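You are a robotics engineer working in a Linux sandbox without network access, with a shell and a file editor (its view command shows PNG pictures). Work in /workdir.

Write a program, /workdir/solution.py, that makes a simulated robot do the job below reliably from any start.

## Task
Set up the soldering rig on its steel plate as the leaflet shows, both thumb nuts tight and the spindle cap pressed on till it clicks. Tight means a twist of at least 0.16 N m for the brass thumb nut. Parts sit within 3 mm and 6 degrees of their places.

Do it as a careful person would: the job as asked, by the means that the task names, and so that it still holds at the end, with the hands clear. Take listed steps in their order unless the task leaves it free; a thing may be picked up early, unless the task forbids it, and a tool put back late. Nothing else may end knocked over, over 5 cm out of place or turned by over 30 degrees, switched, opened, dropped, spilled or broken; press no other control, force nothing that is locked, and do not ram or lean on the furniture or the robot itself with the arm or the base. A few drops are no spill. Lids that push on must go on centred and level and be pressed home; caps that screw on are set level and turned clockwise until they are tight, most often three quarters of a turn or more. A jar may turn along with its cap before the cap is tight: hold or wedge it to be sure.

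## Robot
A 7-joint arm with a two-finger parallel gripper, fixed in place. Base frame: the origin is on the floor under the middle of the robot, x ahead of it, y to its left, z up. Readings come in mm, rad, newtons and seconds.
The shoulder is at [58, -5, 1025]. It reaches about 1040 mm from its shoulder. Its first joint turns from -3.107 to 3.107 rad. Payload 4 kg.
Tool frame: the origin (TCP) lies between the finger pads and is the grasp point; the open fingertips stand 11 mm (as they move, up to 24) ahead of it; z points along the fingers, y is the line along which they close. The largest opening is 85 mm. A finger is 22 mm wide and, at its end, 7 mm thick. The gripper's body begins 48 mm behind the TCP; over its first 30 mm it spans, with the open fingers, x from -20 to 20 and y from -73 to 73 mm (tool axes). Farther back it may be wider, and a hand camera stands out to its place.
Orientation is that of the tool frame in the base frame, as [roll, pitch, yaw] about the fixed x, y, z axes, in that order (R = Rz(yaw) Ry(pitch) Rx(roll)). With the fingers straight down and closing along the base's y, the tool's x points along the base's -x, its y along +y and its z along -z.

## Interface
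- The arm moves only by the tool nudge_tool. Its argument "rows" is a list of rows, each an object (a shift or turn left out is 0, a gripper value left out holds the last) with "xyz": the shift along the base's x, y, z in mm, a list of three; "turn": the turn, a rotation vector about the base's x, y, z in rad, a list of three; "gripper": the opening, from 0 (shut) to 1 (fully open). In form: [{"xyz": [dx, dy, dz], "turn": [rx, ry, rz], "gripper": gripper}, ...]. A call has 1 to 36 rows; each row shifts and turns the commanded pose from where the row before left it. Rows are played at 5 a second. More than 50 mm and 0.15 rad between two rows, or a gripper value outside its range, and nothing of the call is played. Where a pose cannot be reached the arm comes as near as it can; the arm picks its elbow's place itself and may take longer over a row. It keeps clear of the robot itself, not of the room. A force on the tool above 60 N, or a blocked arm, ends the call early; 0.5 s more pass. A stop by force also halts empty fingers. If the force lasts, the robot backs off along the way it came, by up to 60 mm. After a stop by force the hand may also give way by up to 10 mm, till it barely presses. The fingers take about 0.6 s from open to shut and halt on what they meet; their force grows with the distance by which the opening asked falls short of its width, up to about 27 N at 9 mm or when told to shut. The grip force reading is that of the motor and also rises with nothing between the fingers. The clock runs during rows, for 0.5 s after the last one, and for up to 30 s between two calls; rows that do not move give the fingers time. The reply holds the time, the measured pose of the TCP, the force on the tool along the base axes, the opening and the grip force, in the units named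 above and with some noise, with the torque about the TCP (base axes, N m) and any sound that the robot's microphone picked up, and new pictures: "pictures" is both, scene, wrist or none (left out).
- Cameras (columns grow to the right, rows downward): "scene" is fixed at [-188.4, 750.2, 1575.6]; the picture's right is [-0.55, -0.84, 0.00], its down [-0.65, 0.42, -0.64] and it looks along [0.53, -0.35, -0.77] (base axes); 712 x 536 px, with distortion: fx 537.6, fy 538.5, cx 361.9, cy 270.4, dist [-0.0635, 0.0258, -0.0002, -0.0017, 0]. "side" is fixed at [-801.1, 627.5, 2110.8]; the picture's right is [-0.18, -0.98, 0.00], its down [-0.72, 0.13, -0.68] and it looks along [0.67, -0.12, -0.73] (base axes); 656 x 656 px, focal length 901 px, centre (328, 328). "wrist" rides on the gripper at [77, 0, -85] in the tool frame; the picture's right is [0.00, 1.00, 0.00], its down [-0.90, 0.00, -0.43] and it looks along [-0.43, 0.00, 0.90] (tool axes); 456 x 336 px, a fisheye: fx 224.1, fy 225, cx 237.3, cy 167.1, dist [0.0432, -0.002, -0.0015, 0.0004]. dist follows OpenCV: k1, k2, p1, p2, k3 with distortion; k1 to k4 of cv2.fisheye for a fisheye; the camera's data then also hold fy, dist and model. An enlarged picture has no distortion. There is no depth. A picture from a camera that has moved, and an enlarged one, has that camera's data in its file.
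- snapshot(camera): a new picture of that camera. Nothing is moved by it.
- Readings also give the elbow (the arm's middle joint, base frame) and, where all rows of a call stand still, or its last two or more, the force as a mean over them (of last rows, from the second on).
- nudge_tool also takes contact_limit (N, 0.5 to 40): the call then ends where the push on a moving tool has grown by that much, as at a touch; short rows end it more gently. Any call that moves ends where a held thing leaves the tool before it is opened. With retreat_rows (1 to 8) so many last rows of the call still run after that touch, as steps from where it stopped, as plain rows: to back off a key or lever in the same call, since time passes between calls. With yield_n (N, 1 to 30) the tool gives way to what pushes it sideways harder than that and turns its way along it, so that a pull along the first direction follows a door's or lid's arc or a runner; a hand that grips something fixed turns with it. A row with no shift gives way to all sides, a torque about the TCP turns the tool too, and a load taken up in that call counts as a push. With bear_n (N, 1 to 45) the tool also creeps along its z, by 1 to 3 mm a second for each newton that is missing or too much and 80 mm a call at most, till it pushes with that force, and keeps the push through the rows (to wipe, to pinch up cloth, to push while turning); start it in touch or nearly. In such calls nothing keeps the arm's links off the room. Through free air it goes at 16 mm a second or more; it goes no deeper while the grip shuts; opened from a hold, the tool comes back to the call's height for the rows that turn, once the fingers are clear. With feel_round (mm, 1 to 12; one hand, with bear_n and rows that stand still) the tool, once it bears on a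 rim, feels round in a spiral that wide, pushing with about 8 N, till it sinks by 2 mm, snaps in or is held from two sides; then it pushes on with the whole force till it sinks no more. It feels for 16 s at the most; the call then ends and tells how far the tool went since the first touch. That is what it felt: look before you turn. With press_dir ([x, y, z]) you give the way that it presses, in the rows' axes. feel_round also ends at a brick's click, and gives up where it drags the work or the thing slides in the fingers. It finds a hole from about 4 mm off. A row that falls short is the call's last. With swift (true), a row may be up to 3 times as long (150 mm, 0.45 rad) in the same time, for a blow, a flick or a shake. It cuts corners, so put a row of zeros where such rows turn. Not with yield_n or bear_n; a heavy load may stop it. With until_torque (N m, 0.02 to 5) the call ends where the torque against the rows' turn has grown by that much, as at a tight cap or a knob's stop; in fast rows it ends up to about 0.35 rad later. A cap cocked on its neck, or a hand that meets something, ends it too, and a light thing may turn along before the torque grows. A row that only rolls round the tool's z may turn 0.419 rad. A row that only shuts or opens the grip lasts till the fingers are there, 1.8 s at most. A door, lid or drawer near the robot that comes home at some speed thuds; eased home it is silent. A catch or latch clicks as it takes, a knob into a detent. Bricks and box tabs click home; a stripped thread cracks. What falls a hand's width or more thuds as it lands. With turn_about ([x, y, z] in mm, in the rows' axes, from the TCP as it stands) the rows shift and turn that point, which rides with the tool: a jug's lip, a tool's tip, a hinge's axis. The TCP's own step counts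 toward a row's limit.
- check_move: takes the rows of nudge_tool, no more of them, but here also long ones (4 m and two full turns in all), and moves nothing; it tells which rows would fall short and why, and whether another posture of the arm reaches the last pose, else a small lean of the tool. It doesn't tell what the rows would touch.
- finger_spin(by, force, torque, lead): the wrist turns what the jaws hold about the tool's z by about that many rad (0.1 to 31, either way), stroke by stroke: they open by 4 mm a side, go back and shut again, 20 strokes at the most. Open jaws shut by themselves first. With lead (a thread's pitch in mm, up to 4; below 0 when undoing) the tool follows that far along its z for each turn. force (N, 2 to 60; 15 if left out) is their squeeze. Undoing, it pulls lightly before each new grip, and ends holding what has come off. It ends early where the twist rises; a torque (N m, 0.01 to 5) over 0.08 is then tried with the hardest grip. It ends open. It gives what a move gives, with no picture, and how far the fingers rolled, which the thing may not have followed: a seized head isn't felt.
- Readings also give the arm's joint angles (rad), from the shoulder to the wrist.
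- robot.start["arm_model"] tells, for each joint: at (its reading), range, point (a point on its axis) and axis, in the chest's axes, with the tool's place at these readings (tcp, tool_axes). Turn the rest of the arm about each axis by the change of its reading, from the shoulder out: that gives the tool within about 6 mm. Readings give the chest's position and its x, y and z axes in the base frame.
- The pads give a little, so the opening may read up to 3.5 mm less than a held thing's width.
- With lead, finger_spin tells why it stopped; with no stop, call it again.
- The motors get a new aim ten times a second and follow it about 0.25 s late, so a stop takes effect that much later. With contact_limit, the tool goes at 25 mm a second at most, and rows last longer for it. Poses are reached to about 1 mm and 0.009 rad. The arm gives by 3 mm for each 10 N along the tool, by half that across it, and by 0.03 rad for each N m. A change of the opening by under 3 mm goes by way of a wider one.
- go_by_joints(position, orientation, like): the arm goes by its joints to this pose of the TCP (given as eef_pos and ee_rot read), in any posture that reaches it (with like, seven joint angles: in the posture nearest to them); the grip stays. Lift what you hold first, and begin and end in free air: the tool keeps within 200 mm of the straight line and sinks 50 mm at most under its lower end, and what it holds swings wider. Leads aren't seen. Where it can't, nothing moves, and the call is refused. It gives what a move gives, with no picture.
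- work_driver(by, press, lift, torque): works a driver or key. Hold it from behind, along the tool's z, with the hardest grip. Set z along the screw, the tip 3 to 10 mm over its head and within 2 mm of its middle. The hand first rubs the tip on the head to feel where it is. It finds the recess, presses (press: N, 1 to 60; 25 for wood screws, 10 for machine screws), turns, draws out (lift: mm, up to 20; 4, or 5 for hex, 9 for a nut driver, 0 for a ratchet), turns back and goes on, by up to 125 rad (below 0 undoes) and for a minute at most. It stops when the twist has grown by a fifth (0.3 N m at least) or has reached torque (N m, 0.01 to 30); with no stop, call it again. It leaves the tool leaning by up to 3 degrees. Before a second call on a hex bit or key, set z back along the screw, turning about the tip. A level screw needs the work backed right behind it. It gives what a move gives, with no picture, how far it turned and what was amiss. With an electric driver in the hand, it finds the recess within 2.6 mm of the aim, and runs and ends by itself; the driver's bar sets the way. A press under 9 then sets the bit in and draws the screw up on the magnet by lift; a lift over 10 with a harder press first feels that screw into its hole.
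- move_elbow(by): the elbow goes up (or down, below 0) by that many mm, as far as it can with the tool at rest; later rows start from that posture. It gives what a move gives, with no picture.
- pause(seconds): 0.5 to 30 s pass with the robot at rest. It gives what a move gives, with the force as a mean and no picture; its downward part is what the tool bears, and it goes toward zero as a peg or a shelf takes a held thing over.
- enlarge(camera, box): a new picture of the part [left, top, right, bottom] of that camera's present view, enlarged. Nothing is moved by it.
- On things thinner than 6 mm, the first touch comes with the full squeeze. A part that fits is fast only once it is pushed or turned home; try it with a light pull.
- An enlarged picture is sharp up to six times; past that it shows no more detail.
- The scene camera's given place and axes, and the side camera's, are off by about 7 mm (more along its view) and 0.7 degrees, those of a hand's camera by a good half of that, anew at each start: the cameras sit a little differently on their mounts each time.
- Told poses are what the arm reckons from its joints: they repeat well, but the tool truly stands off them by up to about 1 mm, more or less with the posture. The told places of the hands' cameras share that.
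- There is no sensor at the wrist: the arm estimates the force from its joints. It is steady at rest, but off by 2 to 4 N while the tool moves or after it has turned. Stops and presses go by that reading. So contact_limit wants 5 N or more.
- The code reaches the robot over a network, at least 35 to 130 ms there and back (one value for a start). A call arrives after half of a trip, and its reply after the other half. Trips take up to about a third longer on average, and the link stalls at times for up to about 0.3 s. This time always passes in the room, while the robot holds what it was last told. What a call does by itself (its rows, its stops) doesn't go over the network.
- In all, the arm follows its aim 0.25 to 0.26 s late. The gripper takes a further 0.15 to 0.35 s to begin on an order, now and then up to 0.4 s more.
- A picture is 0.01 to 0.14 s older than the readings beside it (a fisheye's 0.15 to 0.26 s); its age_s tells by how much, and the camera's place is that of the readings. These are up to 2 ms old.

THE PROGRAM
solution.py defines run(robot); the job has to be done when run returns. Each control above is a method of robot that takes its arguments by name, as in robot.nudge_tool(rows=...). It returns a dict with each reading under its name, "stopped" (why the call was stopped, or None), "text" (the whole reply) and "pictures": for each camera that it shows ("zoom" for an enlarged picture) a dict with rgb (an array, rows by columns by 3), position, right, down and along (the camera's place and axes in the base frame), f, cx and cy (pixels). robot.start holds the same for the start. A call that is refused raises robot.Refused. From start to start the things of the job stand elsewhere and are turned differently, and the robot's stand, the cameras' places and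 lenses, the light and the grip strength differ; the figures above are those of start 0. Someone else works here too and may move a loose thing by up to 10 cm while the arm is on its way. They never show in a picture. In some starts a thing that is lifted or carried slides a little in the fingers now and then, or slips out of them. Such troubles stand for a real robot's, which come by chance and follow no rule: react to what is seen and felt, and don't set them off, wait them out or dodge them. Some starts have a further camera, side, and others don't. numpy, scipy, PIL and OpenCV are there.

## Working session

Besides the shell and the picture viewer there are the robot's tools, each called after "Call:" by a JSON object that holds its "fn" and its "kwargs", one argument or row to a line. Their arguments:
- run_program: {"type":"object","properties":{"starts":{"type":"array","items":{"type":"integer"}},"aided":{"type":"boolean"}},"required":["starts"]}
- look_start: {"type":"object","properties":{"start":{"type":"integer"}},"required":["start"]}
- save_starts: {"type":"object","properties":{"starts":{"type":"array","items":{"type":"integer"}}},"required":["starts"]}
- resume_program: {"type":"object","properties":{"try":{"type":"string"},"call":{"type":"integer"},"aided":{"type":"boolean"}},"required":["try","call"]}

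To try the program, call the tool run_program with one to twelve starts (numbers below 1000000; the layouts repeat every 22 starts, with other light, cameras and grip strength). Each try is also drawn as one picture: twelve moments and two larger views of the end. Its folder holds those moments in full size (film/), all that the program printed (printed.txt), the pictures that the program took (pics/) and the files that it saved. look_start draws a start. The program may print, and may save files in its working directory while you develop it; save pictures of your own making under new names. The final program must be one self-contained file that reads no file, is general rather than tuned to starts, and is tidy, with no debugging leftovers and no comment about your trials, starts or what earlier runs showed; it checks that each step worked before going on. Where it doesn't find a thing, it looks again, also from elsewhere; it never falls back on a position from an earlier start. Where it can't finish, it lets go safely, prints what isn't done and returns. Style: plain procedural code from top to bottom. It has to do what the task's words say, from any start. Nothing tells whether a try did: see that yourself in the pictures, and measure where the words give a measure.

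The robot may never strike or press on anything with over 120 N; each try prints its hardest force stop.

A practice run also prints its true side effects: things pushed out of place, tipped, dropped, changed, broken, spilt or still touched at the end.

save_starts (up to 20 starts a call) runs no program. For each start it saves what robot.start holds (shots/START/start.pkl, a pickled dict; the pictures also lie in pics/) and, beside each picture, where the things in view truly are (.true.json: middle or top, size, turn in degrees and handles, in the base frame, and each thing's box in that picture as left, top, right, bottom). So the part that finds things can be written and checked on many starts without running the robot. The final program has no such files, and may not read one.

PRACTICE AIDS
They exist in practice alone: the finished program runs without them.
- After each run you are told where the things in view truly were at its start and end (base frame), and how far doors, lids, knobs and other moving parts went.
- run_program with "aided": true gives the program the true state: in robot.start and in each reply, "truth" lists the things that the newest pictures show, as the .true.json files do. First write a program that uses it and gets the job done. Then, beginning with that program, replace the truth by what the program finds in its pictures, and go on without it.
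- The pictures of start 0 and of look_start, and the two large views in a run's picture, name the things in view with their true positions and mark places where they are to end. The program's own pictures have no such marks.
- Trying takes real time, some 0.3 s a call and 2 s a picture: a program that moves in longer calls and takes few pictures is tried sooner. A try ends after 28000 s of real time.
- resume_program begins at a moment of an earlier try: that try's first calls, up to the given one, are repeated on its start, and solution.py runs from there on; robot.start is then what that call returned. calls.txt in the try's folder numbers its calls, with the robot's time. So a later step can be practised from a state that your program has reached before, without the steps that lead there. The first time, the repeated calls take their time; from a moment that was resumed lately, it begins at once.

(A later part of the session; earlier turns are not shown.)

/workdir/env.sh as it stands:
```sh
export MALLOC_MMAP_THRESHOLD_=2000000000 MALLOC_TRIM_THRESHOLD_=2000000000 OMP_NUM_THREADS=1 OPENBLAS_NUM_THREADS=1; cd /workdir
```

```bash
cd /workdir; . ./env.sh; python3 -c "
import ast,sys
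src=open('solution.py').read()
t=ast.parse(src)
names={n.name for n in t.body if isinstance(n,ast.FunctionDef)}
used={n.id for n in ast.walk(t) if isinstance(n,ast.Name)}
print('unused funcs',names-used)
import builtins
defined=set(dir(builtins))
for n in ast.walk(t):
    if isinstance(n,(ast.FunctionDef,ast.ClassDef)): defined.add(n.name)
    if isinstance(n,ast.Name) and isinstance(n.ctx,ast.Store): defined.add(n.id)
    if isinstance(n,ast.arg): defined.add(n.arg)
    if isinstance(n,(ast.Import,ast.ImportFrom)):
        for a in n.names: defined.add((a.asname or a.name).split('.')[0])
    if isinstance(n,ast.ExceptHandler) and n.name: defined.add(n.name)
print('undefined',used-defined)
"; grep -n "open(\|truth\|imwrite\|pickle\|start [0-9]" solution.py; diff runs/033_start20/solution.py solution.py
```

```text
unused funcs {'run'}
undefined set()
241a242
>     "hollow": skin("pressed", [ring(24.9, 24.9, 3, z) for z in (11, 3)]),
933a935
> SIDE_TILTS = np.radians([way * tilt for tilt in range(60, 131, 10) for way in (1, -1)])
1056c1058
< def way_to_put(goals, held, width, clearance, slack=0.0):
---
> def way_to_put(goals, held, width, clearance, slack=0.0, dislike=0.0):
1061c1063,1073
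<     return costs.min() + raised, pose((0, 0, raised)) @ goals[costs.argmin()]
---
>     best = np.argmin(costs + dislike)
>     return costs[best] + raised, pose((0, 0, raised)) @ goals[best]
> 
> 
> def on_its_side(name, spot, held, width, clearance):
>     """The poses in which a thing held so can be laid on its side, and how hard it is to stand it up from each."""
>     closing, along = held[1:3, :3]
>     axis = np.copysign(1, np.cross(along, closing)[2]) * closing
>     goals = lying_at(name, spot, pose(turn=np.pi / 2 * axis))
>     leaning_hand = moved(inv(held), turn=(np.arccos(np.clip(-along[2], -1, 1)) - np.pi / 4) * axis)
>     return goals, np.minimum(trouble(pose((0, 0, 8)) @ goals @ leaning_hand, width, 3, clearance), 12)
1067c1079
<     There it is stood upright; one that lies upside down is first laid on its side.
---
>     There it is stood upright; one that lies upside down, or where the hand cannot lean, is first laid on its side.
1069c1081
<     name, best = thing["name"], dict(cost=np.inf)
---
>     name, lean, best = thing["name"], lean_of(thing["pose"]), dict(cost=np.inf)
1071,1073c1083,1086
<     upright, overturned = lean_of(thing["pose"]) < 0.2, lean_of(thing["pose"]) > 2 and name not in REVERSIBLE
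<     for detour in (0, 5):
<         if detour > best["cost"] or (detour and best["cost"] < HOPELESS and (name == "board" or "set aside" in thing)):
---
>     overturned, toppled = lean > 2 and name not in REVERSIBLE, abs(np.sin(lean)) > 0.7 and name in TIPS
>     for detour in (0, 5, 20)[:2 + toppled]:
>         last_resort = name == "board" or "set aside" in thing and not (toppled and detour == 5)
>         if best["cost"] < (HOPELESS if last_resort else detour):
1078c1091
<         dislike_of_tilt = 0.3
---
>         dislike_of_tilt, later = 0.3, 0.0
1080,1081c1093,1094
<             dislike_of_tilt = 20 if strain(goals @ grip_at(SITES[name][0], 0, 0)).min() < 1 or not upright else 1
<         leaning = detour and SYMMETRY[name] and lean_of(thing["pose"]) < 0.05
---
>             dislike_of_tilt = 20 if strain(goals @ grip_at(SITES[name][0], 0, 0)).min() < 1 or lean > 0.2 else 1
>         leaning = detour and SYMMETRY[name] and lean < 0.05
1084,1085c1097,1098
<         for tilt, (site, turn, roll) in itertools.product(TILTS, grips):
<             cost = detour + site[5] + 3 * tilt ** 2 + (tilt != 0) * dislike_of_tilt + 2 * (roll != 0)
---
>         for tilt, (site, turn, roll) in itertools.product(SIDE_TILTS if detour == 20 else TILTS, grips):
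>             cost = detour + site[5] + 3 * min(tilt ** 2, 1) + (tilt != 0) * dislike_of_tilt + 2 * (roll != 0)
1090,1094c1103,1105
<                 if overturned and detour:
<                     closing, along = pick["held"][1:3, :3]
<                     quarter = np.pi / 2 * closing * -np.sign(np.cross(closing, along)[2])
<                     goals = lying_at(name, spot, pose(turn=quarter))
<                 more, goal = way_to_put(goals, pick["held"], site[2], at_goal)
---
>                 if detour == 20 or detour and overturned:
>                     goals, later = on_its_side(name, spot, pick["held"], site[2], at_goal)
>                 more, goal = way_to_put(goals, pick["held"], site[2], at_goal, dislike=later)
1169c1180
< TIPS = {"spacer": (90,), "clamp": (90, 180, 270), "nut": (45, 90, 135, 180), "cradle": (90, 180), "dish": (180,),
---
> TIPS = {"spacer": (90,), "clamp": (90, 180, 270), "nut": (45, 90, 135, 180), "cradle": (90, 180), "dish": (140, 180),
1230,1233c1241,1244
<     """How far a loose thing's pose may be off: one that stands upright stays so, and at its height."""
<     if lean_of(thing["pose"]) > 0.05:
<         return shift, shift, 3, 0.3, 0.3, 0.2
<     return shift, shift, 0.5, 0, 0, 0.1 * (SYMMETRY[thing["name"]] > 0)
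---
>     """How far a loose thing's pose may be off: one that stands upright or was seen closely keeps its lean."""
>     if lean_of(thing["pose"]) <= 0.05:
>         return shift, shift, 0.5, 0, 0, 0.1 * (SYMMETRY[thing["name"]] > 0)
>     return (shift, shift, 1, 0.02, 0.02, 0.1) if "checked" in thing else (shift, shift, 3, 0.3, 0.3, 0.2)
1253a1265,1277
> def mind_hollow(views, dish):
>     """Turn a dish's pose over if the pictures show its hollow on the other side."""
>     def shown(T):
>         shares, counts = np.transpose([
>             support(view, SHAPES["hollow"], camera(view) @ T, [(SHAPES["dish"], camera(view) @ T)], 0.6)
>             for view in views])
>         return shares @ counts / (counts.sum() + 10)
> 
>     other = dish["pose"] @ upside_down("dish")
>     if shown(other) > shown(dish["pose"]) + 0.17:
>         dish["pose"] = other
> 
> 
1269a1294,1295
>             if name == "dish":
>                 mind_hollow(views, thing)
1316c1342
<     if "first room" in now and room_at("first room", *middle_of(thing)[:2]) > corners_of(thing)[:, 2].min() - TABLE + 3:
---
>     if "first room" in now and room_at("first room", *middle_of(thing)[:2]) > max(corners[:, 2].min() - TABLE + 3, 0):
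1498c1524
<         find_missing(views, before[:3, 3], 50, 0.1, [name], hints=[thing] * int(score > 0.1),
---
>         find_missing(views, middle_of(thing), 20 if score > 0.3 else 50, 0.1, [name], hints=[thing] * int(score > 0.1),
```

Call:
{"fn": "run_program", "kwargs": {
  "starts": [112,115,118,119,121,122,123,125,126,128],
  "aided": false
}}

```text
start 112: the program ran to its end; ended at 1493 s after 715 calls; force stops 0; side effects: none; picture: runs/036_start112/film.png
truly, at the start (base frame, mm): steel base plate middle [583.0, 466.0, 765.0], turned -120.0 degrees; green carrier plate middle [408.0, 380.0, 758.0], turned -45.0 degrees; blue repair board middle [355.0, 645.0, 758.0], turned -45.0 degrees; black spacer middle [372.0, 330.0, 749.0], turned -103.0 degrees; red toe clamp middle [283.0, 629.0, 757.0], turned -45.0 degrees; black spacer middle [427.0, 525.0, 749.0], turned 63.0 degrees; red toe clamp middle [334.0, 578.0, 757.0], turned -45.0 degrees; reel spindle middle [150.0, 583.0, 767.0], turned 39.0 degrees; blue solder spool middle [541.0, 213.0, 754.0], turned -30.0 degrees; square steel dish middle [435.0, 690.0, 746.0], turned -40.0 degrees; yellow tip sponge middle [468.0, 762.0, 749.0], turned 52.0 degrees; brass wool tin middle [843.0, 307.0, 755.0], turned 148.0 degrees; shut flux jar middle [723.0, 241.0, 760.0], turned 158.0 degrees; grey iron cradle middle [765.0, 404.0, 757.0], turned 144.0 degrees; cordless iron middle [669.0, 301.0, 749.0], turned -148.0 degrees; brass thumb nut middle [211.0, 694.0, 746.0], turned 33.0 degrees
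truly, at the end (base frame, mm): steel base plate middle [582.0, 466.0, 765.0], turned -120.0 degrees; green carrier plate middle [560.0, 524.0, 773.0], turned 59.0 degrees; blue repair board middle [560.0, 524.0, 776.0], turned -121.0 degrees; black spacer middle [528.0, 470.0, 760.0], turned -123.0 degrees; red toe clamp middle [588.0, 571.0, 779.0], turned 59.0 degrees; black spacer middle [591.0, 577.0, 760.0], turned -53.0 degrees; red toe clamp middle [532.0, 477.0, 779.0], turned -121.0 degrees; reel spindle middle [501.0, 414.0, 781.0], turned -76.0 degrees; blue solder spool middle [501.0, 415.0, 782.0], turned -84.0 degrees; square steel dish middle [644.0, 528.0, 757.0], turned -30.0 degrees; yellow tip sponge middle [644.0, 528.0, 763.0], turned 59.0 degrees; brass wool tin middle [605.0, 462.0, 766.0], turned -138.0 degrees; shut flux jar middle [570.0, 402.0, 771.0], turned -142.0 degrees; grey iron cradle middle [625.0, 398.0, 768.0], turned 60.0 degrees; cordless iron middle [643.0, 429.0, 786.0], turned -120.0 degrees; brass thumb nut middle [591.0, 577.0, 789.0], turned 3.0 degrees
Step 1: the spacer is in place.
Step 2: the spacer is in place.
Step 3: the carrier is in place.
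Step 4: the board is in place.
Step 5: the clamp is in place.
Step 6: the clamp is in place.
Step 7: the nut is in place.
Step 8: the nut is in place.
Step 9: the cradle is in place.
Step 10: the dish is in place.
Step 11: the jar is in place.
Step 12: the tin is in place.
Step 13: the sponge is in place.
Step 14: the spindle is in place.
Step 15: the spool is in place.
Step 16: the cap is in place.
Step 17: the iron is in place.

start 115: the program ran to its end; ended at 1227 s after 564 calls; force stops 0; side effects: none; picture: runs/036_start115/film.png
truly, at the start (base frame, mm): steel base plate middle [417.0, 462.0, 765.0], turned -44.0 degrees; green carrier plate middle [297.0, 368.0, 758.0], turned -56.0 degrees; blue repair board middle [272.0, 626.0, 758.0], turned -40.0 degrees; black spacer middle [185.0, 709.0, 749.0], turned -89.0 degrees; red toe clamp middle [202.0, 604.0, 757.0], turned -40.0 degrees; black spacer middle [19.0, 665.0, 749.0], turned -94.0 degrees; red toe clamp middle [257.0, 558.0, 757.0], turned -40.0 degrees; reel spindle middle [238.0, 702.0, 767.0], turned 35.0 degrees; blue solder spool middle [634.0, 377.0, 754.0], turned -83.0 degrees; square steel dish middle [90.0, 607.0, 746.0], turned -134.0 degrees; yellow tip sponge middle [319.0, 735.0, 749.0], turned -54.0 degrees; brass wool tin middle [716.0, 271.0, 755.0], turned 175.0 degrees; shut flux jar middle [441.0, 264.0, 760.0], turned 42.0 degrees; grey iron cradle middle [621.0, 171.0, 757.0], turned 0.0 degrees; cordless iron middle [578.0, 234.0, 749.0], turned -130.0 degrees; brass thumb nut middle [231.0, 517.0, 754.0], turned 143.0 degrees
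truly, at the end (base frame, mm): steel base plate middle [417.0, 462.0, 765.0], turned -44.0 degrees; green carrier plate middle [356.0, 455.0, 773.0], turned 136.0 degrees; blue repair board middle [356.0, 455.0, 777.0], turned -44.0 degrees; black spacer middle [401.0, 411.0, 760.0], turned -37.0 degrees; red toe clamp middle [317.0, 492.0, 779.0], turned 136.0 degrees; black spacer middle [312.0, 498.0, 760.0], turned -39.0 degrees; red toe clamp middle [396.0, 416.0, 779.0], turned -44.0 degrees; reel spindle middle [448.0, 371.0, 781.0], turned 72.0 degrees; blue solder spool middle [447.0, 371.0, 782.0], turned 133.0 degrees; square steel dish middle [372.0, 537.0, 757.0], turned 136.0 degrees; yellow tip sponge middle [372.0, 537.0, 763.0], turned -134.0 degrees; brass wool tin middle [426.0, 484.0, 766.0], turned 178.0 degrees; shut flux jar middle [476.0, 435.0, 771.0], turned 57.0 degrees; grey iron cradle middle [495.0, 487.0, 768.0], turned 136.0 degrees; cordless iron middle [469.0, 513.0, 786.0], turned -44.0 degrees; brass thumb nut middle [401.0, 411.0, 789.0], turned 149.0 degrees
Step 1: the spacer is in place.
Step 2: the spacer is in place.
Step 3: the carrier is in place.
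Step 4: the board is in place.
Step 5: the clamp is in place.
Step 6: the clamp is in place.
Step 7: the nut is in place.
Step 8: the nut is in place.
Step 9: the cradle is in place.
Step 10: the dish is in place.
Step 11: the jar is in place.
Step 12: the tin is in place.
Step 13: the sponge is in place.
Step 14: the spindle is in place.
Step 15: the spool is in place.
Step 16: the cap is in place.
Step 17: the iron is in place.

start 118: the program ran to its end; ended at 1168 s after 489 calls; force stops 0; side effects: none; picture: runs/036_start118/film.png
truly, at the start (base frame, mm): steel base plate middle [392.0, 341.0, 765.0], turned -47.0 degrees; green carrier plate middle [261.0, 248.0, 758.0], turned -50.0 degrees; blue repair board middle [196.0, 493.0, 758.0], turned -47.0 degrees; black spacer middle [246.0, 687.0, 749.0], turned -51.0 degrees; red toe clamp middle [124.0, 479.0, 757.0], turned -47.0 degrees; black spacer middle [201.0, 612.0, 749.0], turned 62.0 degrees; red toe clamp middle [174.0, 426.0, 757.0], turned -47.0 degrees; reel spindle middle [242.0, 558.0, 767.0], turned -164.0 degrees; blue solder spool middle [545.0, 382.0, 754.0], turned 120.0 degrees; square steel dish middle [362.0, 553.0, 746.0], turned -50.0 degrees; yellow tip sponge middle [278.0, 629.0, 749.0], turned 122.0 degrees; brass wool tin middle [373.0, 104.0, 755.0], turned 16.0 degrees; shut flux jar middle [561.0, 227.0, 760.0], turned -22.0 degrees; grey iron cradle middle [642.0, 269.0, 757.0], turned -31.0 degrees; cordless iron middle [518.0, 31.0, 749.0], turned 13.0 degrees; brass thumb nut middle [104.0, 558.0, 746.0], turned 173.0 degrees
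truly, at the end (base frame, mm): steel base plate middle [392.0, 341.0, 765.0], turned -47.0 degrees; green carrier plate middle [331.0, 336.0, 773.0], turned 133.0 degrees; blue repair board middle [331.0, 336.0, 776.0], turned -47.0 degrees; black spacer middle [373.0, 291.0, 760.0], turned 139.0 degrees; red toe clamp middle [368.0, 296.0, 779.0], turned -46.0 degrees; black spacer middle [289.0, 382.0, 760.0], turned 135.0 degrees; red toe clamp middle [294.0, 377.0, 779.0], turned 133.0 degrees; reel spindle middle [418.0, 248.0, 781.0], turned -53.0 degrees; blue solder spool middle [419.0, 249.0, 782.0], turned -142.0 degrees; square steel dish middle [351.0, 418.0, 757.0], turned -137.0 degrees; yellow tip sponge middle [352.0, 418.0, 763.0], turned 133.0 degrees; brass wool tin middle [402.0, 362.0, 766.0], turned 38.0 degrees; shut flux jar middle [450.0, 311.0, 771.0], turned 176.0 degrees; grey iron cradle middle [471.0, 362.0, 768.0], turned 133.0 degrees; cordless iron middle [445.0, 389.0, 786.0], turned -47.0 degrees; brass thumb nut middle [374.0, 291.0, 789.0], turned -105.0 degrees
Step 1: the spacer is in place.
Step 2: the spacer is in place.
Step 3: the carrier is in place.
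Step 4: the board is in place.
Step 5: the clamp is in place.
Step 6: the clamp is in place.
Step 7: the nut is in place.
Step 8: the nut is in place.
Step 9: the cradle is in place.
Step 10: the dish is in place.
Step 11: the jar is in place.
Step 12: the tin is in place.
Step 13: the sponge is in place.
Step 14: the spindle is in place.
Step 15: the spool is in place.
Step 16: the cap is in place.
Step 17: the iron is in place.

start 119: the program ran to its end; ended at 1177 s after 558 calls; force stops 0; side effects: none; picture: runs/036_start119/film.png
truly, at the start (base frame, mm): steel base plate middle [438.0, 440.0, 765.0], turned -55.0 degrees; green carrier plate middle [321.0, 331.0, 758.0], turned -46.0 degrees; blue repair board middle [249.0, 610.0, 758.0], turned -45.0 degrees; black spacer middle [216.0, 430.0, 749.0], turned -31.0 degrees; red toe clamp middle [177.0, 593.0, 757.0], turned -45.0 degrees; black spacer middle [99.0, 590.0, 749.0], turned -48.0 degrees; red toe clamp middle [228.0, 542.0, 757.0], turned -45.0 degrees; reel spindle middle [264.0, 311.0, 767.0], turned -125.0 degrees; blue solder spool middle [546.0, 100.0, 754.0], turned -41.0 degrees; square steel dish middle [381.0, 653.0, 746.0], turned 141.0 degrees; yellow tip sponge middle [298.0, 713.0, 749.0], turned -170.0 degrees; brass wool tin middle [643.0, 259.0, 755.0], turned -52.0 degrees; shut flux jar middle [582.0, 205.0, 760.0], turned 100.0 degrees; grey iron cradle middle [681.0, 404.0, 757.0], turned 115.0 degrees; cordless iron middle [544.0, 247.0, 749.0], turned -133.0 degrees; brass thumb nut middle [97.0, 646.0, 746.0], turned -62.0 degrees
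truly, at the end (base frame, mm): steel base plate middle [437.0, 440.0, 765.0], turned -55.0 degrees; green carrier plate middle [376.0, 444.0, 773.0], turned 125.0 degrees; blue repair board middle [376.0, 444.0, 777.0], turned -55.0 degrees; black spacer middle [412.0, 393.0, 760.0], turned -16.0 degrees; red toe clamp middle [345.0, 489.0, 779.0], turned 125.0 degrees; black spacer middle [341.0, 494.0, 760.0], turned -23.0 degrees; red toe clamp middle [408.0, 399.0, 779.0], turned -55.0 degrees; reel spindle middle [450.0, 344.0, 781.0], turned 9.0 degrees; blue solder spool middle [450.0, 344.0, 782.0], turned -46.0 degrees; square steel dish middle [407.0, 521.0, 757.0], turned 125.0 degrees; yellow tip sponge middle [407.0, 521.0, 763.0], turned -146.0 degrees; brass wool tin middle [451.0, 459.0, 766.0], turned 84.0 degrees; shut flux jar middle [491.0, 402.0, 771.0], turned -110.0 degrees; grey iron cradle middle [519.0, 449.0, 768.0], turned 126.0 degrees; cordless iron middle [496.0, 480.0, 786.0], turned -54.0 degrees; brass thumb nut middle [341.0, 495.0, 789.0], turned -33.0 degrees
Step 1: the spacer is in place.
Step 2: the spacer is in place.
Step 3: the carrier is in place.
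Step 4: the board is in place.
Step 5: the clamp is in place.
Step 6: the clamp is in place.
Step 7: the nut is in place.
Step 8: the nut is in place.
Step 9: the cradle is in place.
Step 10: the dish is in place.
Step 11: the jar is in place.
Step 12: the tin is in place.
Step 13: the sponge is in place.
Step 14: the spindle is in place.
Step 15: the spool is in place.
Step 16: the cap is in place.
Step 17: the iron is in place.

start 121: the program ran to its end; ended at 1301 s after 611 calls; force stops 0; side effects: none; picture: runs/036_start121/film.png
truly, at the start (base frame, mm): steel base plate middle [324.0, 377.0, 765.0], turned -48.0 degrees; green carrier plate middle [170.0, 301.0, 758.0], turned -47.0 degrees; blue repair board middle [143.0, 574.0, 758.0], turned -45.0 degrees; black spacer middle [173.0, 447.0, 749.0], turned 52.0 degrees; red toe clamp middle [71.0, 558.0, 757.0], turned -45.0 degrees; black spacer middle [197.0, 748.0, 749.0], turned 46.0 degrees; red toe clamp middle [122.0, 507.0, 757.0], turned -45.0 degrees; reel spindle middle [-12.0, 587.0, 767.0], turned -152.0 degrees; blue solder spool middle [281.0, 180.0, 754.0], turned -23.0 degrees; square steel dish middle [262.0, 585.0, 746.0], turned -15.0 degrees; yellow tip sponge middle [170.0, 667.0, 749.0], turned 4.0 degrees; brass wool tin middle [580.0, 230.0, 755.0], turned 135.0 degrees; shut flux jar middle [418.0, 493.0, 760.0], turned 54.0 degrees; grey iron cradle middle [558.0, 352.0, 757.0], turned -18.0 degrees; cordless iron middle [484.0, 184.0, 749.0], turned 171.0 degrees; brass thumb nut middle [8.0, 541.0, 750.0], turned -138.0 degrees
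truly, at the end (base frame, mm): steel base plate middle [324.0, 377.0, 765.0], turned -47.0 degrees; green carrier plate middle [263.0, 372.0, 773.0], turned 133.0 degrees; blue repair board middle [263.0, 372.0, 777.0], turned -47.0 degrees; black spacer middle [304.0, 327.0, 760.0], turned 80.0 degrees; red toe clamp middle [225.0, 412.0, 779.0], turned 132.0 degrees; black spacer middle [221.0, 418.0, 760.0], turned 118.0 degrees; red toe clamp middle [299.0, 331.0, 779.0], turned -48.0 degrees; reel spindle middle [349.0, 283.0, 781.0], turned -133.0 degrees; blue solder spool middle [350.0, 283.0, 782.0], turned 74.0 degrees; square steel dish middle [283.0, 454.0, 757.0], turned 42.0 degrees; yellow tip sponge middle [283.0, 454.0, 763.0], turned 42.0 degrees; brass wool tin middle [334.0, 398.0, 766.0], turned 143.0 degrees; shut flux jar middle [381.0, 346.0, 771.0], turned -173.0 degrees; grey iron cradle middle [402.0, 398.0, 768.0], turned -47.0 degrees; cordless iron middle [378.0, 424.0, 786.0], turned -47.0 degrees; brass thumb nut middle [304.0, 326.0, 789.0], turned -169.0 degrees
Step 1: the spacer is in place.
Step 2: the spacer is in place.
Step 3: the carrier is in place.
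Step 4: the board is in place.
Step 5: the clamp is in place.
Step 6: the clamp is in place.
Step 7: the nut is in place.
Step 8: the nut is in place.
Step 9: the cradle is in place.
Step 10: the dish is in place.
Step 11: the jar is in place.
Step 12: the tin is in place.
Step 13: the sponge is in place.
The spindle has slipped out of the fingers.
The spindle is not where it was; the table is searched.
Step 14: the spindle is in place.
Step 15: the spool is in place.
Step 16: the cap is in place.
Step 17: the iron is in place.

start 122: the program ran to its end; ended at 1172 s after 504 calls; force stops 0; side effects: none; picture: runs/036_start122/film.png
truly, at the start (base frame, mm): steel base plate middle [316.0, 462.0, 765.0], turned 135.0 degrees; green carrier plate middle [158.0, 343.0, 758.0], turned -47.0 degrees; blue repair board middle [143.0, 574.0, 758.0], turned -45.0 degrees; black spacer middle [-47.0, 473.0, 749.0], turned 27.0 degrees; red toe clamp middle [71.0, 558.0, 757.0], turned -45.0 degrees; black spacer middle [312.0, 638.0, 749.0], turned -85.0 degrees; red toe clamp middle [122.0, 507.0, 757.0], turned -45.0 degrees; reel spindle middle [189.0, 651.0, 767.0], turned 23.0 degrees; blue solder spool middle [335.0, 243.0, 754.0], turned -171.0 degrees; square steel dish middle [178.0, 744.0, 746.0], turned -132.0 degrees; yellow tip sponge middle [107.0, 687.0, 749.0], turned -140.0 degrees; brass wool tin middle [465.0, 246.0, 755.0], turned -63.0 degrees; shut flux jar middle [589.0, 180.0, 760.0], turned -140.0 degrees; grey iron cradle middle [655.0, 372.0, 757.0], turned -75.0 degrees; cordless iron middle [345.0, 120.0, 749.0], turned -37.0 degrees; brass thumb nut middle [-49.0, 548.0, 746.0], turned -79.0 degrees
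truly, at the end (base frame, mm): steel base plate middle [316.0, 462.0, 765.0], turned 135.0 degrees; green carrier plate middle [376.0, 470.0, 773.0], turned -45.0 degrees; blue repair board middle [376.0, 470.0, 777.0], turned 136.0 degrees; black spacer middle [333.0, 513.0, 760.0], turned -116.0 degrees; red toe clamp middle [416.0, 431.0, 779.0], turned -44.0 degrees; black spacer middle [421.0, 426.0, 760.0], turned 22.0 degrees; red toe clamp middle [337.0, 507.0, 779.0], turned 135.0 degrees; reel spindle middle [286.0, 554.0, 781.0], turned -67.0 degrees; blue solder spool middle [286.0, 554.0, 782.0], turned 144.0 degrees; square steel dish middle [361.0, 387.0, 757.0], turned -45.0 degrees; yellow tip sponge middle [360.0, 388.0, 763.0], turned -135.0 degrees; brass wool tin middle [306.0, 441.0, 766.0], turned 118.0 degrees; shut flux jar middle [257.0, 490.0, 771.0], turned 40.0 degrees; grey iron cradle middle [239.0, 438.0, 768.0], turned -45.0 degrees; cordless iron middle [265.0, 412.0, 786.0], turned 135.0 degrees; brass thumb nut middle [333.0, 513.0, 789.0], turned 145.0 degrees
Step 1: the spacer is in place.
Step 2: the spacer is in place.
Step 3: the carrier is in place.
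Step 4: the board is in place.
Step 5: the clamp is in place.
Step 6: the clamp is in place.
Step 7: the nut is in place.
Step 8: the nut is in place.
Step 9: the cradle is in place.
Step 10: the dish is in place.
Step 11: the jar is in place.
Step 12: the tin is in place.
Step 13: the sponge is in place.
Step 14: the spindle is in place.
Step 15: the spool is in place.
Step 16: the cap is in place.
Step 17: the iron is in place.

start 123: the program ran to its end; ended at 1986 s after 669 calls; force stops 0; side effects: none; picture: runs/036_start123/film.png
truly, at the start (base frame, mm): steel base plate middle [369.0, 404.0, 765.0], turned -46.0 degrees; green carrier plate middle [272.0, 302.0, 758.0], turned -49.0 degrees; blue repair board middle [204.0, 583.0, 758.0], turned -44.0 degrees; black spacer middle [65.0, 621.0, 749.0], turned -43.0 degrees; red toe clamp middle [133.0, 566.0, 757.0], turned -44.0 degrees; black spacer middle [209.0, 273.0, 749.0], turned -177.0 degrees; red toe clamp middle [184.0, 515.0, 757.0], turned -44.0 degrees; reel spindle middle [306.0, 572.0, 767.0], turned 21.0 degrees; blue solder spool middle [455.0, 227.0, 754.0], turned 40.0 degrees; square steel dish middle [243.0, 664.0, 746.0], turned 38.0 degrees; yellow tip sponge middle [394.0, 716.0, 749.0], turned 49.0 degrees; brass wool tin middle [533.0, 58.0, 755.0], turned -79.0 degrees; shut flux jar middle [581.0, 380.0, 760.0], turned 56.0 degrees; grey iron cradle middle [658.0, 281.0, 757.0], turned -77.0 degrees; cordless iron middle [493.0, 135.0, 749.0], turned -120.0 degrees; brass thumb nut middle [57.0, 494.0, 754.0], turned 11.0 degrees
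truly, at the end (base frame, mm): steel base plate middle [369.0, 404.0, 765.0], turned -46.0 degrees; green carrier plate middle [308.0, 398.0, 773.0], turned 134.0 degrees; blue repair board middle [307.0, 398.0, 776.0], turned -46.0 degrees; black spacer middle [351.0, 353.0, 760.0], turned 20.0 degrees; red toe clamp middle [346.0, 358.0, 779.0], turned -47.0 degrees; black spacer middle [265.0, 442.0, 760.0], turned 166.0 degrees; red toe clamp middle [269.0, 437.0, 779.0], turned 130.0 degrees; reel spindle middle [397.0, 311.0, 781.0], turned 40.0 degrees; blue solder spool middle [397.0, 312.0, 782.0], turned -106.0 degrees; square steel dish middle [326.0, 479.0, 757.0], turned 44.0 degrees; yellow tip sponge middle [326.0, 479.0, 763.0], turned 134.0 degrees; brass wool tin middle [379.0, 425.0, 766.0], turned -60.0 degrees; shut flux jar middle [428.0, 374.0, 771.0], turned 55.0 degrees; grey iron cradle middle [447.0, 426.0, 768.0], turned 134.0 degrees; cordless iron middle [421.0, 452.0, 786.0], turned -46.0 degrees; brass thumb nut middle [265.0, 442.0, 789.0], turned -21.0 degrees
Step 1: the spacer is in place.
Step 2: the spacer is in place.
Step 3: the carrier is in place.
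Step 4: the board is in place.
Step 5: the clamp is in place.
Step 6: the clamp is in place.
The nut has slipped out of the fingers.
The nut is not where it was; the table is searched.
Step 7: the nut is in place.
The nut may not sit right; it is looked at again.
The nut may not sit right; it is looked at again.
Step 8: the nut is in place.
Step 9: the cradle is in place.
Step 10: the dish is in place.
Step 11: the jar is in place.
Step 12: the tin is in place.
Step 13: the sponge is in place.
Step 14: the spindle is in place.
Step 15: the spool is in place.
Step 16: the cap is in place.
Step 17: the iron is in place.

start 125: the program ran to its end; ended at 1234 s after 573 calls; force stops 0; side effects: none; picture: runs/036_start125/film.png
truly, at the start (base frame, mm): steel base plate middle [378.0, 474.0, 765.0], turned 135.0 degrees; green carrier plate middle [259.0, 368.0, 758.0], turned -48.0 degrees; blue repair board middle [214.0, 645.0, 758.0], turned -45.0 degrees; black spacer middle [156.0, 468.0, 749.0], turned -50.0 degrees; red toe clamp middle [142.0, 629.0, 757.0], turned -45.0 degrees; black spacer middle [464.0, 576.0, 749.0], turned 108.0 degrees; red toe clamp middle [193.0, 578.0, 757.0], turned -45.0 degrees; reel spindle middle [344.0, 698.0, 767.0], turned -135.0 degrees; blue solder spool middle [472.0, 299.0, 754.0], turned 22.0 degrees; square steel dish middle [19.0, 615.0, 746.0], turned -66.0 degrees; yellow tip sponge middle [324.0, 832.0, 749.0], turned -76.0 degrees; brass wool tin middle [675.0, 389.0, 755.0], turned 41.0 degrees; shut flux jar middle [572.0, 410.0, 760.0], turned -174.0 degrees; grey iron cradle middle [521.0, 125.0, 757.0], turned -139.0 degrees; cordless iron middle [516.0, 229.0, 749.0],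 turned 52.0 degrees; brass thumb nut middle [130.0, 438.0, 746.0], turned 136.0 degrees
truly, at the end (base frame, mm): steel base plate middle [379.0, 474.0, 765.0], turned 135.0 degrees; green carrier plate middle [440.0, 481.0, 773.0], turned -45.0 degrees; blue repair board middle [440.0, 481.0, 777.0], turned 135.0 degrees; black spacer middle [396.0, 525.0, 760.0], turned 153.0 degrees; red toe clamp middle [400.0, 520.0, 779.0], turned 135.0 degrees; black spacer middle [484.0, 437.0, 760.0], turned 9.0 degrees; red toe clamp middle [478.0, 442.0, 779.0], turned -45.0 degrees; reel spindle middle [350.0, 566.0, 781.0], turned 95.0 degrees; blue solder spool middle [350.0, 566.0, 782.0], turned 2.0 degrees; square steel dish middle [422.0, 399.0, 757.0], turned 135.0 degrees; yellow tip sponge middle [423.0, 399.0, 763.0], turned 135.0 degrees; brass wool tin middle [369.0, 453.0, 766.0], turned -29.0 degrees; shut flux jar middle [320.0, 503.0, 771.0], turned 146.0 degrees; grey iron cradle middle [301.0, 451.0, 768.0], turned 135.0 degrees; cordless iron middle [327.0, 425.0, 786.0], turned 135.0 degrees; brass thumb nut middle [396.0, 525.0, 789.0], turned 14.0 degrees
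Step 1: the spacer is in place.
Step 2: the spacer is in place.
Step 3: the carrier is in place.
Step 4: the board is in place.
Step 5: the clamp is in place.
Step 6: the clamp is in place.
Step 7: the nut is in place.
Step 8: the nut is in place.
Step 9: the cradle is in place.
Step 10: the dish is in place.
Step 11: the jar is in place.
Step 12: the tin is in place.
Step 13: the sponge is in place.
Step 14: the spindle is in place.
Step 15: the spool is in place.
Step 16: the cap is in place.
Step 17: the iron is in place.

start 126: the program ran to its end; ended at 1114 s after 521 calls; force stops 0; side effects: none; picture: runs/036_start126/film.png
truly, at the start (base frame, mm): steel base plate middle [594.0, 39.0, 765.0], turned -174.0 degrees; green carrier plate middle [390.0, 35.0, 758.0], turned -90.0 degrees; blue repair board middle [544.0, 316.0, 758.0], turned -90.0 degrees; black spacer middle [663.0, 170.0, 749.0], turned 76.0 degrees; red toe clamp middle [482.0, 356.0, 757.0], turned -90.0 degrees; black spacer middle [726.0, 252.0, 749.0], turned -175.0 degrees; red toe clamp middle [482.0, 284.0, 757.0], turned -90.0 degrees; reel spindle middle [420.0, 461.0, 767.0], turned 167.0 degrees; blue solder spool middle [518.0, 207.0, 754.0], turned 85.0 degrees; square steel dish middle [655.0, 234.0, 746.0], turned -72.0 degrees; yellow tip sponge middle [750.0, 399.0, 749.0], turned -91.0 degrees; brass wool tin middle [653.0, -162.0, 755.0], turned -92.0 degrees; shut flux jar middle [738.0, -131.0, 760.0], turned 40.0 degrees; grey iron cradle middle [544.0, -147.0, 757.0], turned 11.0 degrees; cordless iron middle [399.0, -181.0, 749.0], turned 110.0 degrees; brass thumb nut middle [667.0, 338.0, 746.0], turned 109.0 degrees
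truly, at the end (base frame, mm): steel base plate middle [594.0, 39.0, 765.0], turned -174.0 degrees; green carrier plate middle [627.0, 90.0, 773.0], turned 6.0 degrees; blue repair board middle [627.0, 90.0, 777.0], turned -174.0 degrees; black spacer middle [566.0, 85.0, 760.0], turned 81.0 degrees; red toe clamp middle [682.0, 96.0, 779.0], turned 6.0 degrees; black spacer middle [689.0, 97.0, 760.0], turned 161.0 degrees; red toe clamp middle [572.0, 85.0, 779.0], turned -175.0 degrees; reel spindle middle [504.0, 75.0, 781.0], turned -3.0 degrees; blue solder spool middle [504.0, 74.0, 782.0], turned 150.0 degrees; square steel dish middle [680.0, 26.0, 757.0], turned 6.0 degrees; yellow tip sponge middle [681.0, 26.0, 763.0], turned 6.0 degrees; brass wool tin middle [604.0, 19.0, 766.0], turned -6.0 degrees; shut flux jar middle [535.0, 12.0, 771.0], turned 111.0 degrees; grey iron cradle middle [564.0, -36.0, 768.0], turned 6.0 degrees; cordless iron middle [600.0, -32.0, 786.0], turned -174.0 degrees; brass thumb nut middle [689.0, 97.0, 789.0], turned 38.0 degrees
Step 1: the spacer is in place.
Step 2: the spacer is in place.
Step 3: the carrier is in place.
Step 4: the board is in place.
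Step 5: the clamp is in place.
Step 6: the clamp is in place.
Step 7: the nut is in place.
Step 8: the nut is in place.
Step 9: the cradle is in place.
Step 10: the dish is in place.
Step 11: the jar is in place.
Step 12: the tin is in place.
Step 13: the sponge is in place.
Step 14: the spindle is in place.
Step 15: the spool is in place.
Step 16: the cap is in place.
Step 17: the iron is in place.

start 128: the program ran to its end; ended at 1175 s after 497 calls; force stops 0; side effects: none; picture: runs/036_start128/film.png
truly, at the start (base frame, mm): steel base plate middle [462.0, 330.0, 765.0], turned -49.0 degrees; green carrier plate middle [330.0, 230.0, 758.0], turned -44.0 degrees; blue repair board middle [295.0, 482.0, 758.0], turned -44.0 degrees; black spacer middle [232.0, 593.0, 749.0], turned -31.0 degrees; red toe clamp middle [224.0, 465.0, 757.0], turned -44.0 degrees; black spacer middle [343.0, 525.0, 749.0], turned 108.0 degrees; red toe clamp middle [275.0, 414.0, 757.0], turned -44.0 degrees; reel spindle middle [175.0, 573.0, 767.0], turned 68.0 degrees; blue solder spool middle [705.0, 103.0, 754.0], turned -96.0 degrees; square steel dish middle [358.0, 673.0, 746.0], turned -87.0 degrees; yellow tip sponge middle [425.0, 561.0, 749.0], turned -160.0 degrees; brass wool tin middle [674.0, 326.0, 755.0], turned 136.0 degrees; shut flux jar middle [515.0, 134.0, 760.0], turned -49.0 degrees; grey iron cradle middle [826.0, 326.0, 757.0], turned -125.0 degrees; cordless iron middle [612.0, 208.0, 749.0], turned 66.0 degrees; brass thumb nut middle [83.0, 496.0, 746.0], turned -108.0 degrees
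truly, at the end (base frame, mm): steel base plate middle [462.0, 330.0, 765.0], turned -49.0 degrees; green carrier plate middle [401.0, 326.0, 773.0], turned 131.0 degrees; blue repair board middle [401.0, 326.0, 777.0], turned -49.0 degrees; black spacer middle [360.0, 373.0, 760.0], turned 64.0 degrees; red toe clamp middle [365.0, 368.0, 779.0], turned 132.0 degrees; black spacer middle [442.0, 281.0, 760.0], turned -160.0 degrees; red toe clamp middle [437.0, 285.0, 779.0], turned -49.0 degrees; reel spindle middle [486.0, 237.0, 781.0], turned -149.0 degrees; blue solder spool middle [486.0, 237.0, 782.0], turned -69.0 degrees; square steel dish middle [423.0, 408.0, 757.0], turned -139.0 degrees; yellow tip sponge middle [423.0, 407.0, 763.0], turned 132.0 degrees; brass wool tin middle [473.0, 350.0, 766.0], turned 37.0 degrees; shut flux jar middle [519.0, 298.0, 771.0], turned 138.0 degrees; grey iron cradle middle [541.0, 349.0, 768.0], turned 132.0 degrees; cordless iron middle [517.0, 376.0, 786.0], turned -48.0 degrees; brass thumb nut middle [442.0, 280.0, 789.0], turned -79.0 degrees
Step 1: the spacer is in place.
Step 2: the spacer is in place.
Step 3: the carrier is in place.
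Step 4: the board is in place.
Step 5: the clamp is in place.
Step 6: the clamp is in place.
Step 7: the nut is in place.
Step 8: the nut is in place.
Step 9: the cradle is in place.
Step 10: the dish is in place.
Step 11: the jar is in place.
Step 12: the tin is in place.
Step 13: the sponge is in place.
Step 14: the spindle is in place.
Step 15: the spool is in place.
Step 16: the cap is in place.
Step 17: the iron is in place.
```

```bash
cd /workdir; ls runs/036_start123 runs/036_start123/film; cat runs/036_start123/printed.txt | tail -30; head -c 1500 runs/036_start123/calls.txt; grep -n "finger_spin" runs/036_start123/calls.txt | cut -c1-400
```

```text
runs/036_start123:
calls.txt
film
film.png
pics
printed.txt
solution.py

runs/036_start123/film:
00_0s.png
01_64s.png
02_117s.png
03_148s.png
04_211s.png
05_297s.png
06_462s.png
07_783s.png
08_1187s.png
09_1401s.png
10_1713s.png
11_1986s.png
Step 1: the spacer is in place.
Step 2: the spacer is in place.
Step 3: the carrier is in place.
Step 4: the board is in place.
Step 5: the clamp is in place.
Step 6: the clamp is in place.
The nut has slipped out of the fingers.
The nut is not where it was; the table is searched.
Step 7: the nut is in place.
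The nut may not sit right; it is looked at again.
The nut may not sit right; it is looked at again.
Step 8: the nut is in place.
Step 9: the cradle is in place.
Step 10: the dish is in place.
Step 11: the jar is in place.
Step 12: the tin is in place.
Step 13: the sponge is in place.
Step 14: the spindle is in place.
Step 15: the spool is in place.
Step 16: the cap is in place.
Step 17: the iron is in place.
1 2.8 s nudge_tool
2 2.9 s enlarge
3 3.1 s enlarge
4 3.2 s enlarge
5 5.1 s nudge_tool
6 5.2 s enlarge
7 5.4 s enlarge
8 5.6 s enlarge
9 7.7 s nudge_tool
10 7.8 s enlarge
11 8.0 s enlarge
12 8.2 s enlarge
13 10.3 s nudge_tool
14 10.4 s enlarge
15 10.8 s enlarge
16 11.2 s enlarge
17 13.3 s nudge_tool
18 13.5 s enlarge
19 13.9 s enlarge
20 14.2 s enlarge
21 16.4 s nudge_tool
22 16.5 s enlarge
23 18.1 s nudge_tool
24 18.3 s enlarge
25 52.0 s nudge_tool
26 53.3 s nudge_tool
27 55.1 s move_elbow
28 56.1 s nudge_tool
29 58.1 s nudge_tool
30 58.2 s enlarge
31 59.4 s nudge_tool
32 60.6 s nudge_tool
33 60.7 s enlarge
34 63.1 s nudge_tool
35 64.0 s nudge_tool
36 65.3 s nudge_tool
37 65.4 s enlarge
38 66.6 s nudge_tool
39 67.8 s nudge_tool
40 68.0 s enlarge
41 70.2 s nudge_tool
42 71.4 s nudge_tool
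43 71.5 s enlarge
44 75.9 s nudge_tool
45 77.1 s nudge_tool
46 77.3 s enlarge
47 80.6 s nudge_tool
48 99.2 s nudge_tool
49 100.5 s nudge_tool
50 100.6 s enlarge
51 101.8 s nudge_tool
52 103.0 s nudge_tool
53 103.2 s enlarge
54 104.6 s nudge_tool
55 106.7 s nudge_tool
56 108.3 s nudge_tool
57 109.9 s nudge_tool
58 111.0 s nudge_tool
59 111.1 s enlarge
60 112.7 s nudge_tool
61 114.7 s nudge_tool
62 115.9 s nudge_tool
63 116.9 s nudge_tool
64 117.1 s enlarge
65 117.3 s enlarge
66 118.5 s nudge_tool
67 119.5 s nudge_tool
68 123.9 s nudge_tool
69 126.2 s nudge_tool
70 128.1 s nudge_tool
71 128.3 s enlarge
72 128.7 s enlarge
73 131.7 s nudge_tool
74 133.3 s nudge_tool
75 136.4 s nudge_tool
76 138.4 272:272 525.4 s finger_spin
273:273 596.1 s finger_spin
274:274 634.4 s finger_spin
275:275 677.3 s finger_spin
310:310 782.5 s finger_spin
311:311 844.3 s finger_spin
312:312 914.8 s finger_spin
313:313 985.0 s finger_spin
314:314 1055.5 s finger_spin
315:315 1127.4 s finger_spin
353:353 1258.4 s finger_spin
354:354 1274.0 s finger_spin
355:355 1276.2 s finger_spin
419:419 1473.8 s finger_spin
420:420 1544.0 s finger_spin
421:421 1582.9 s finger_spin
422:422 1594.2 s finger_spin
```

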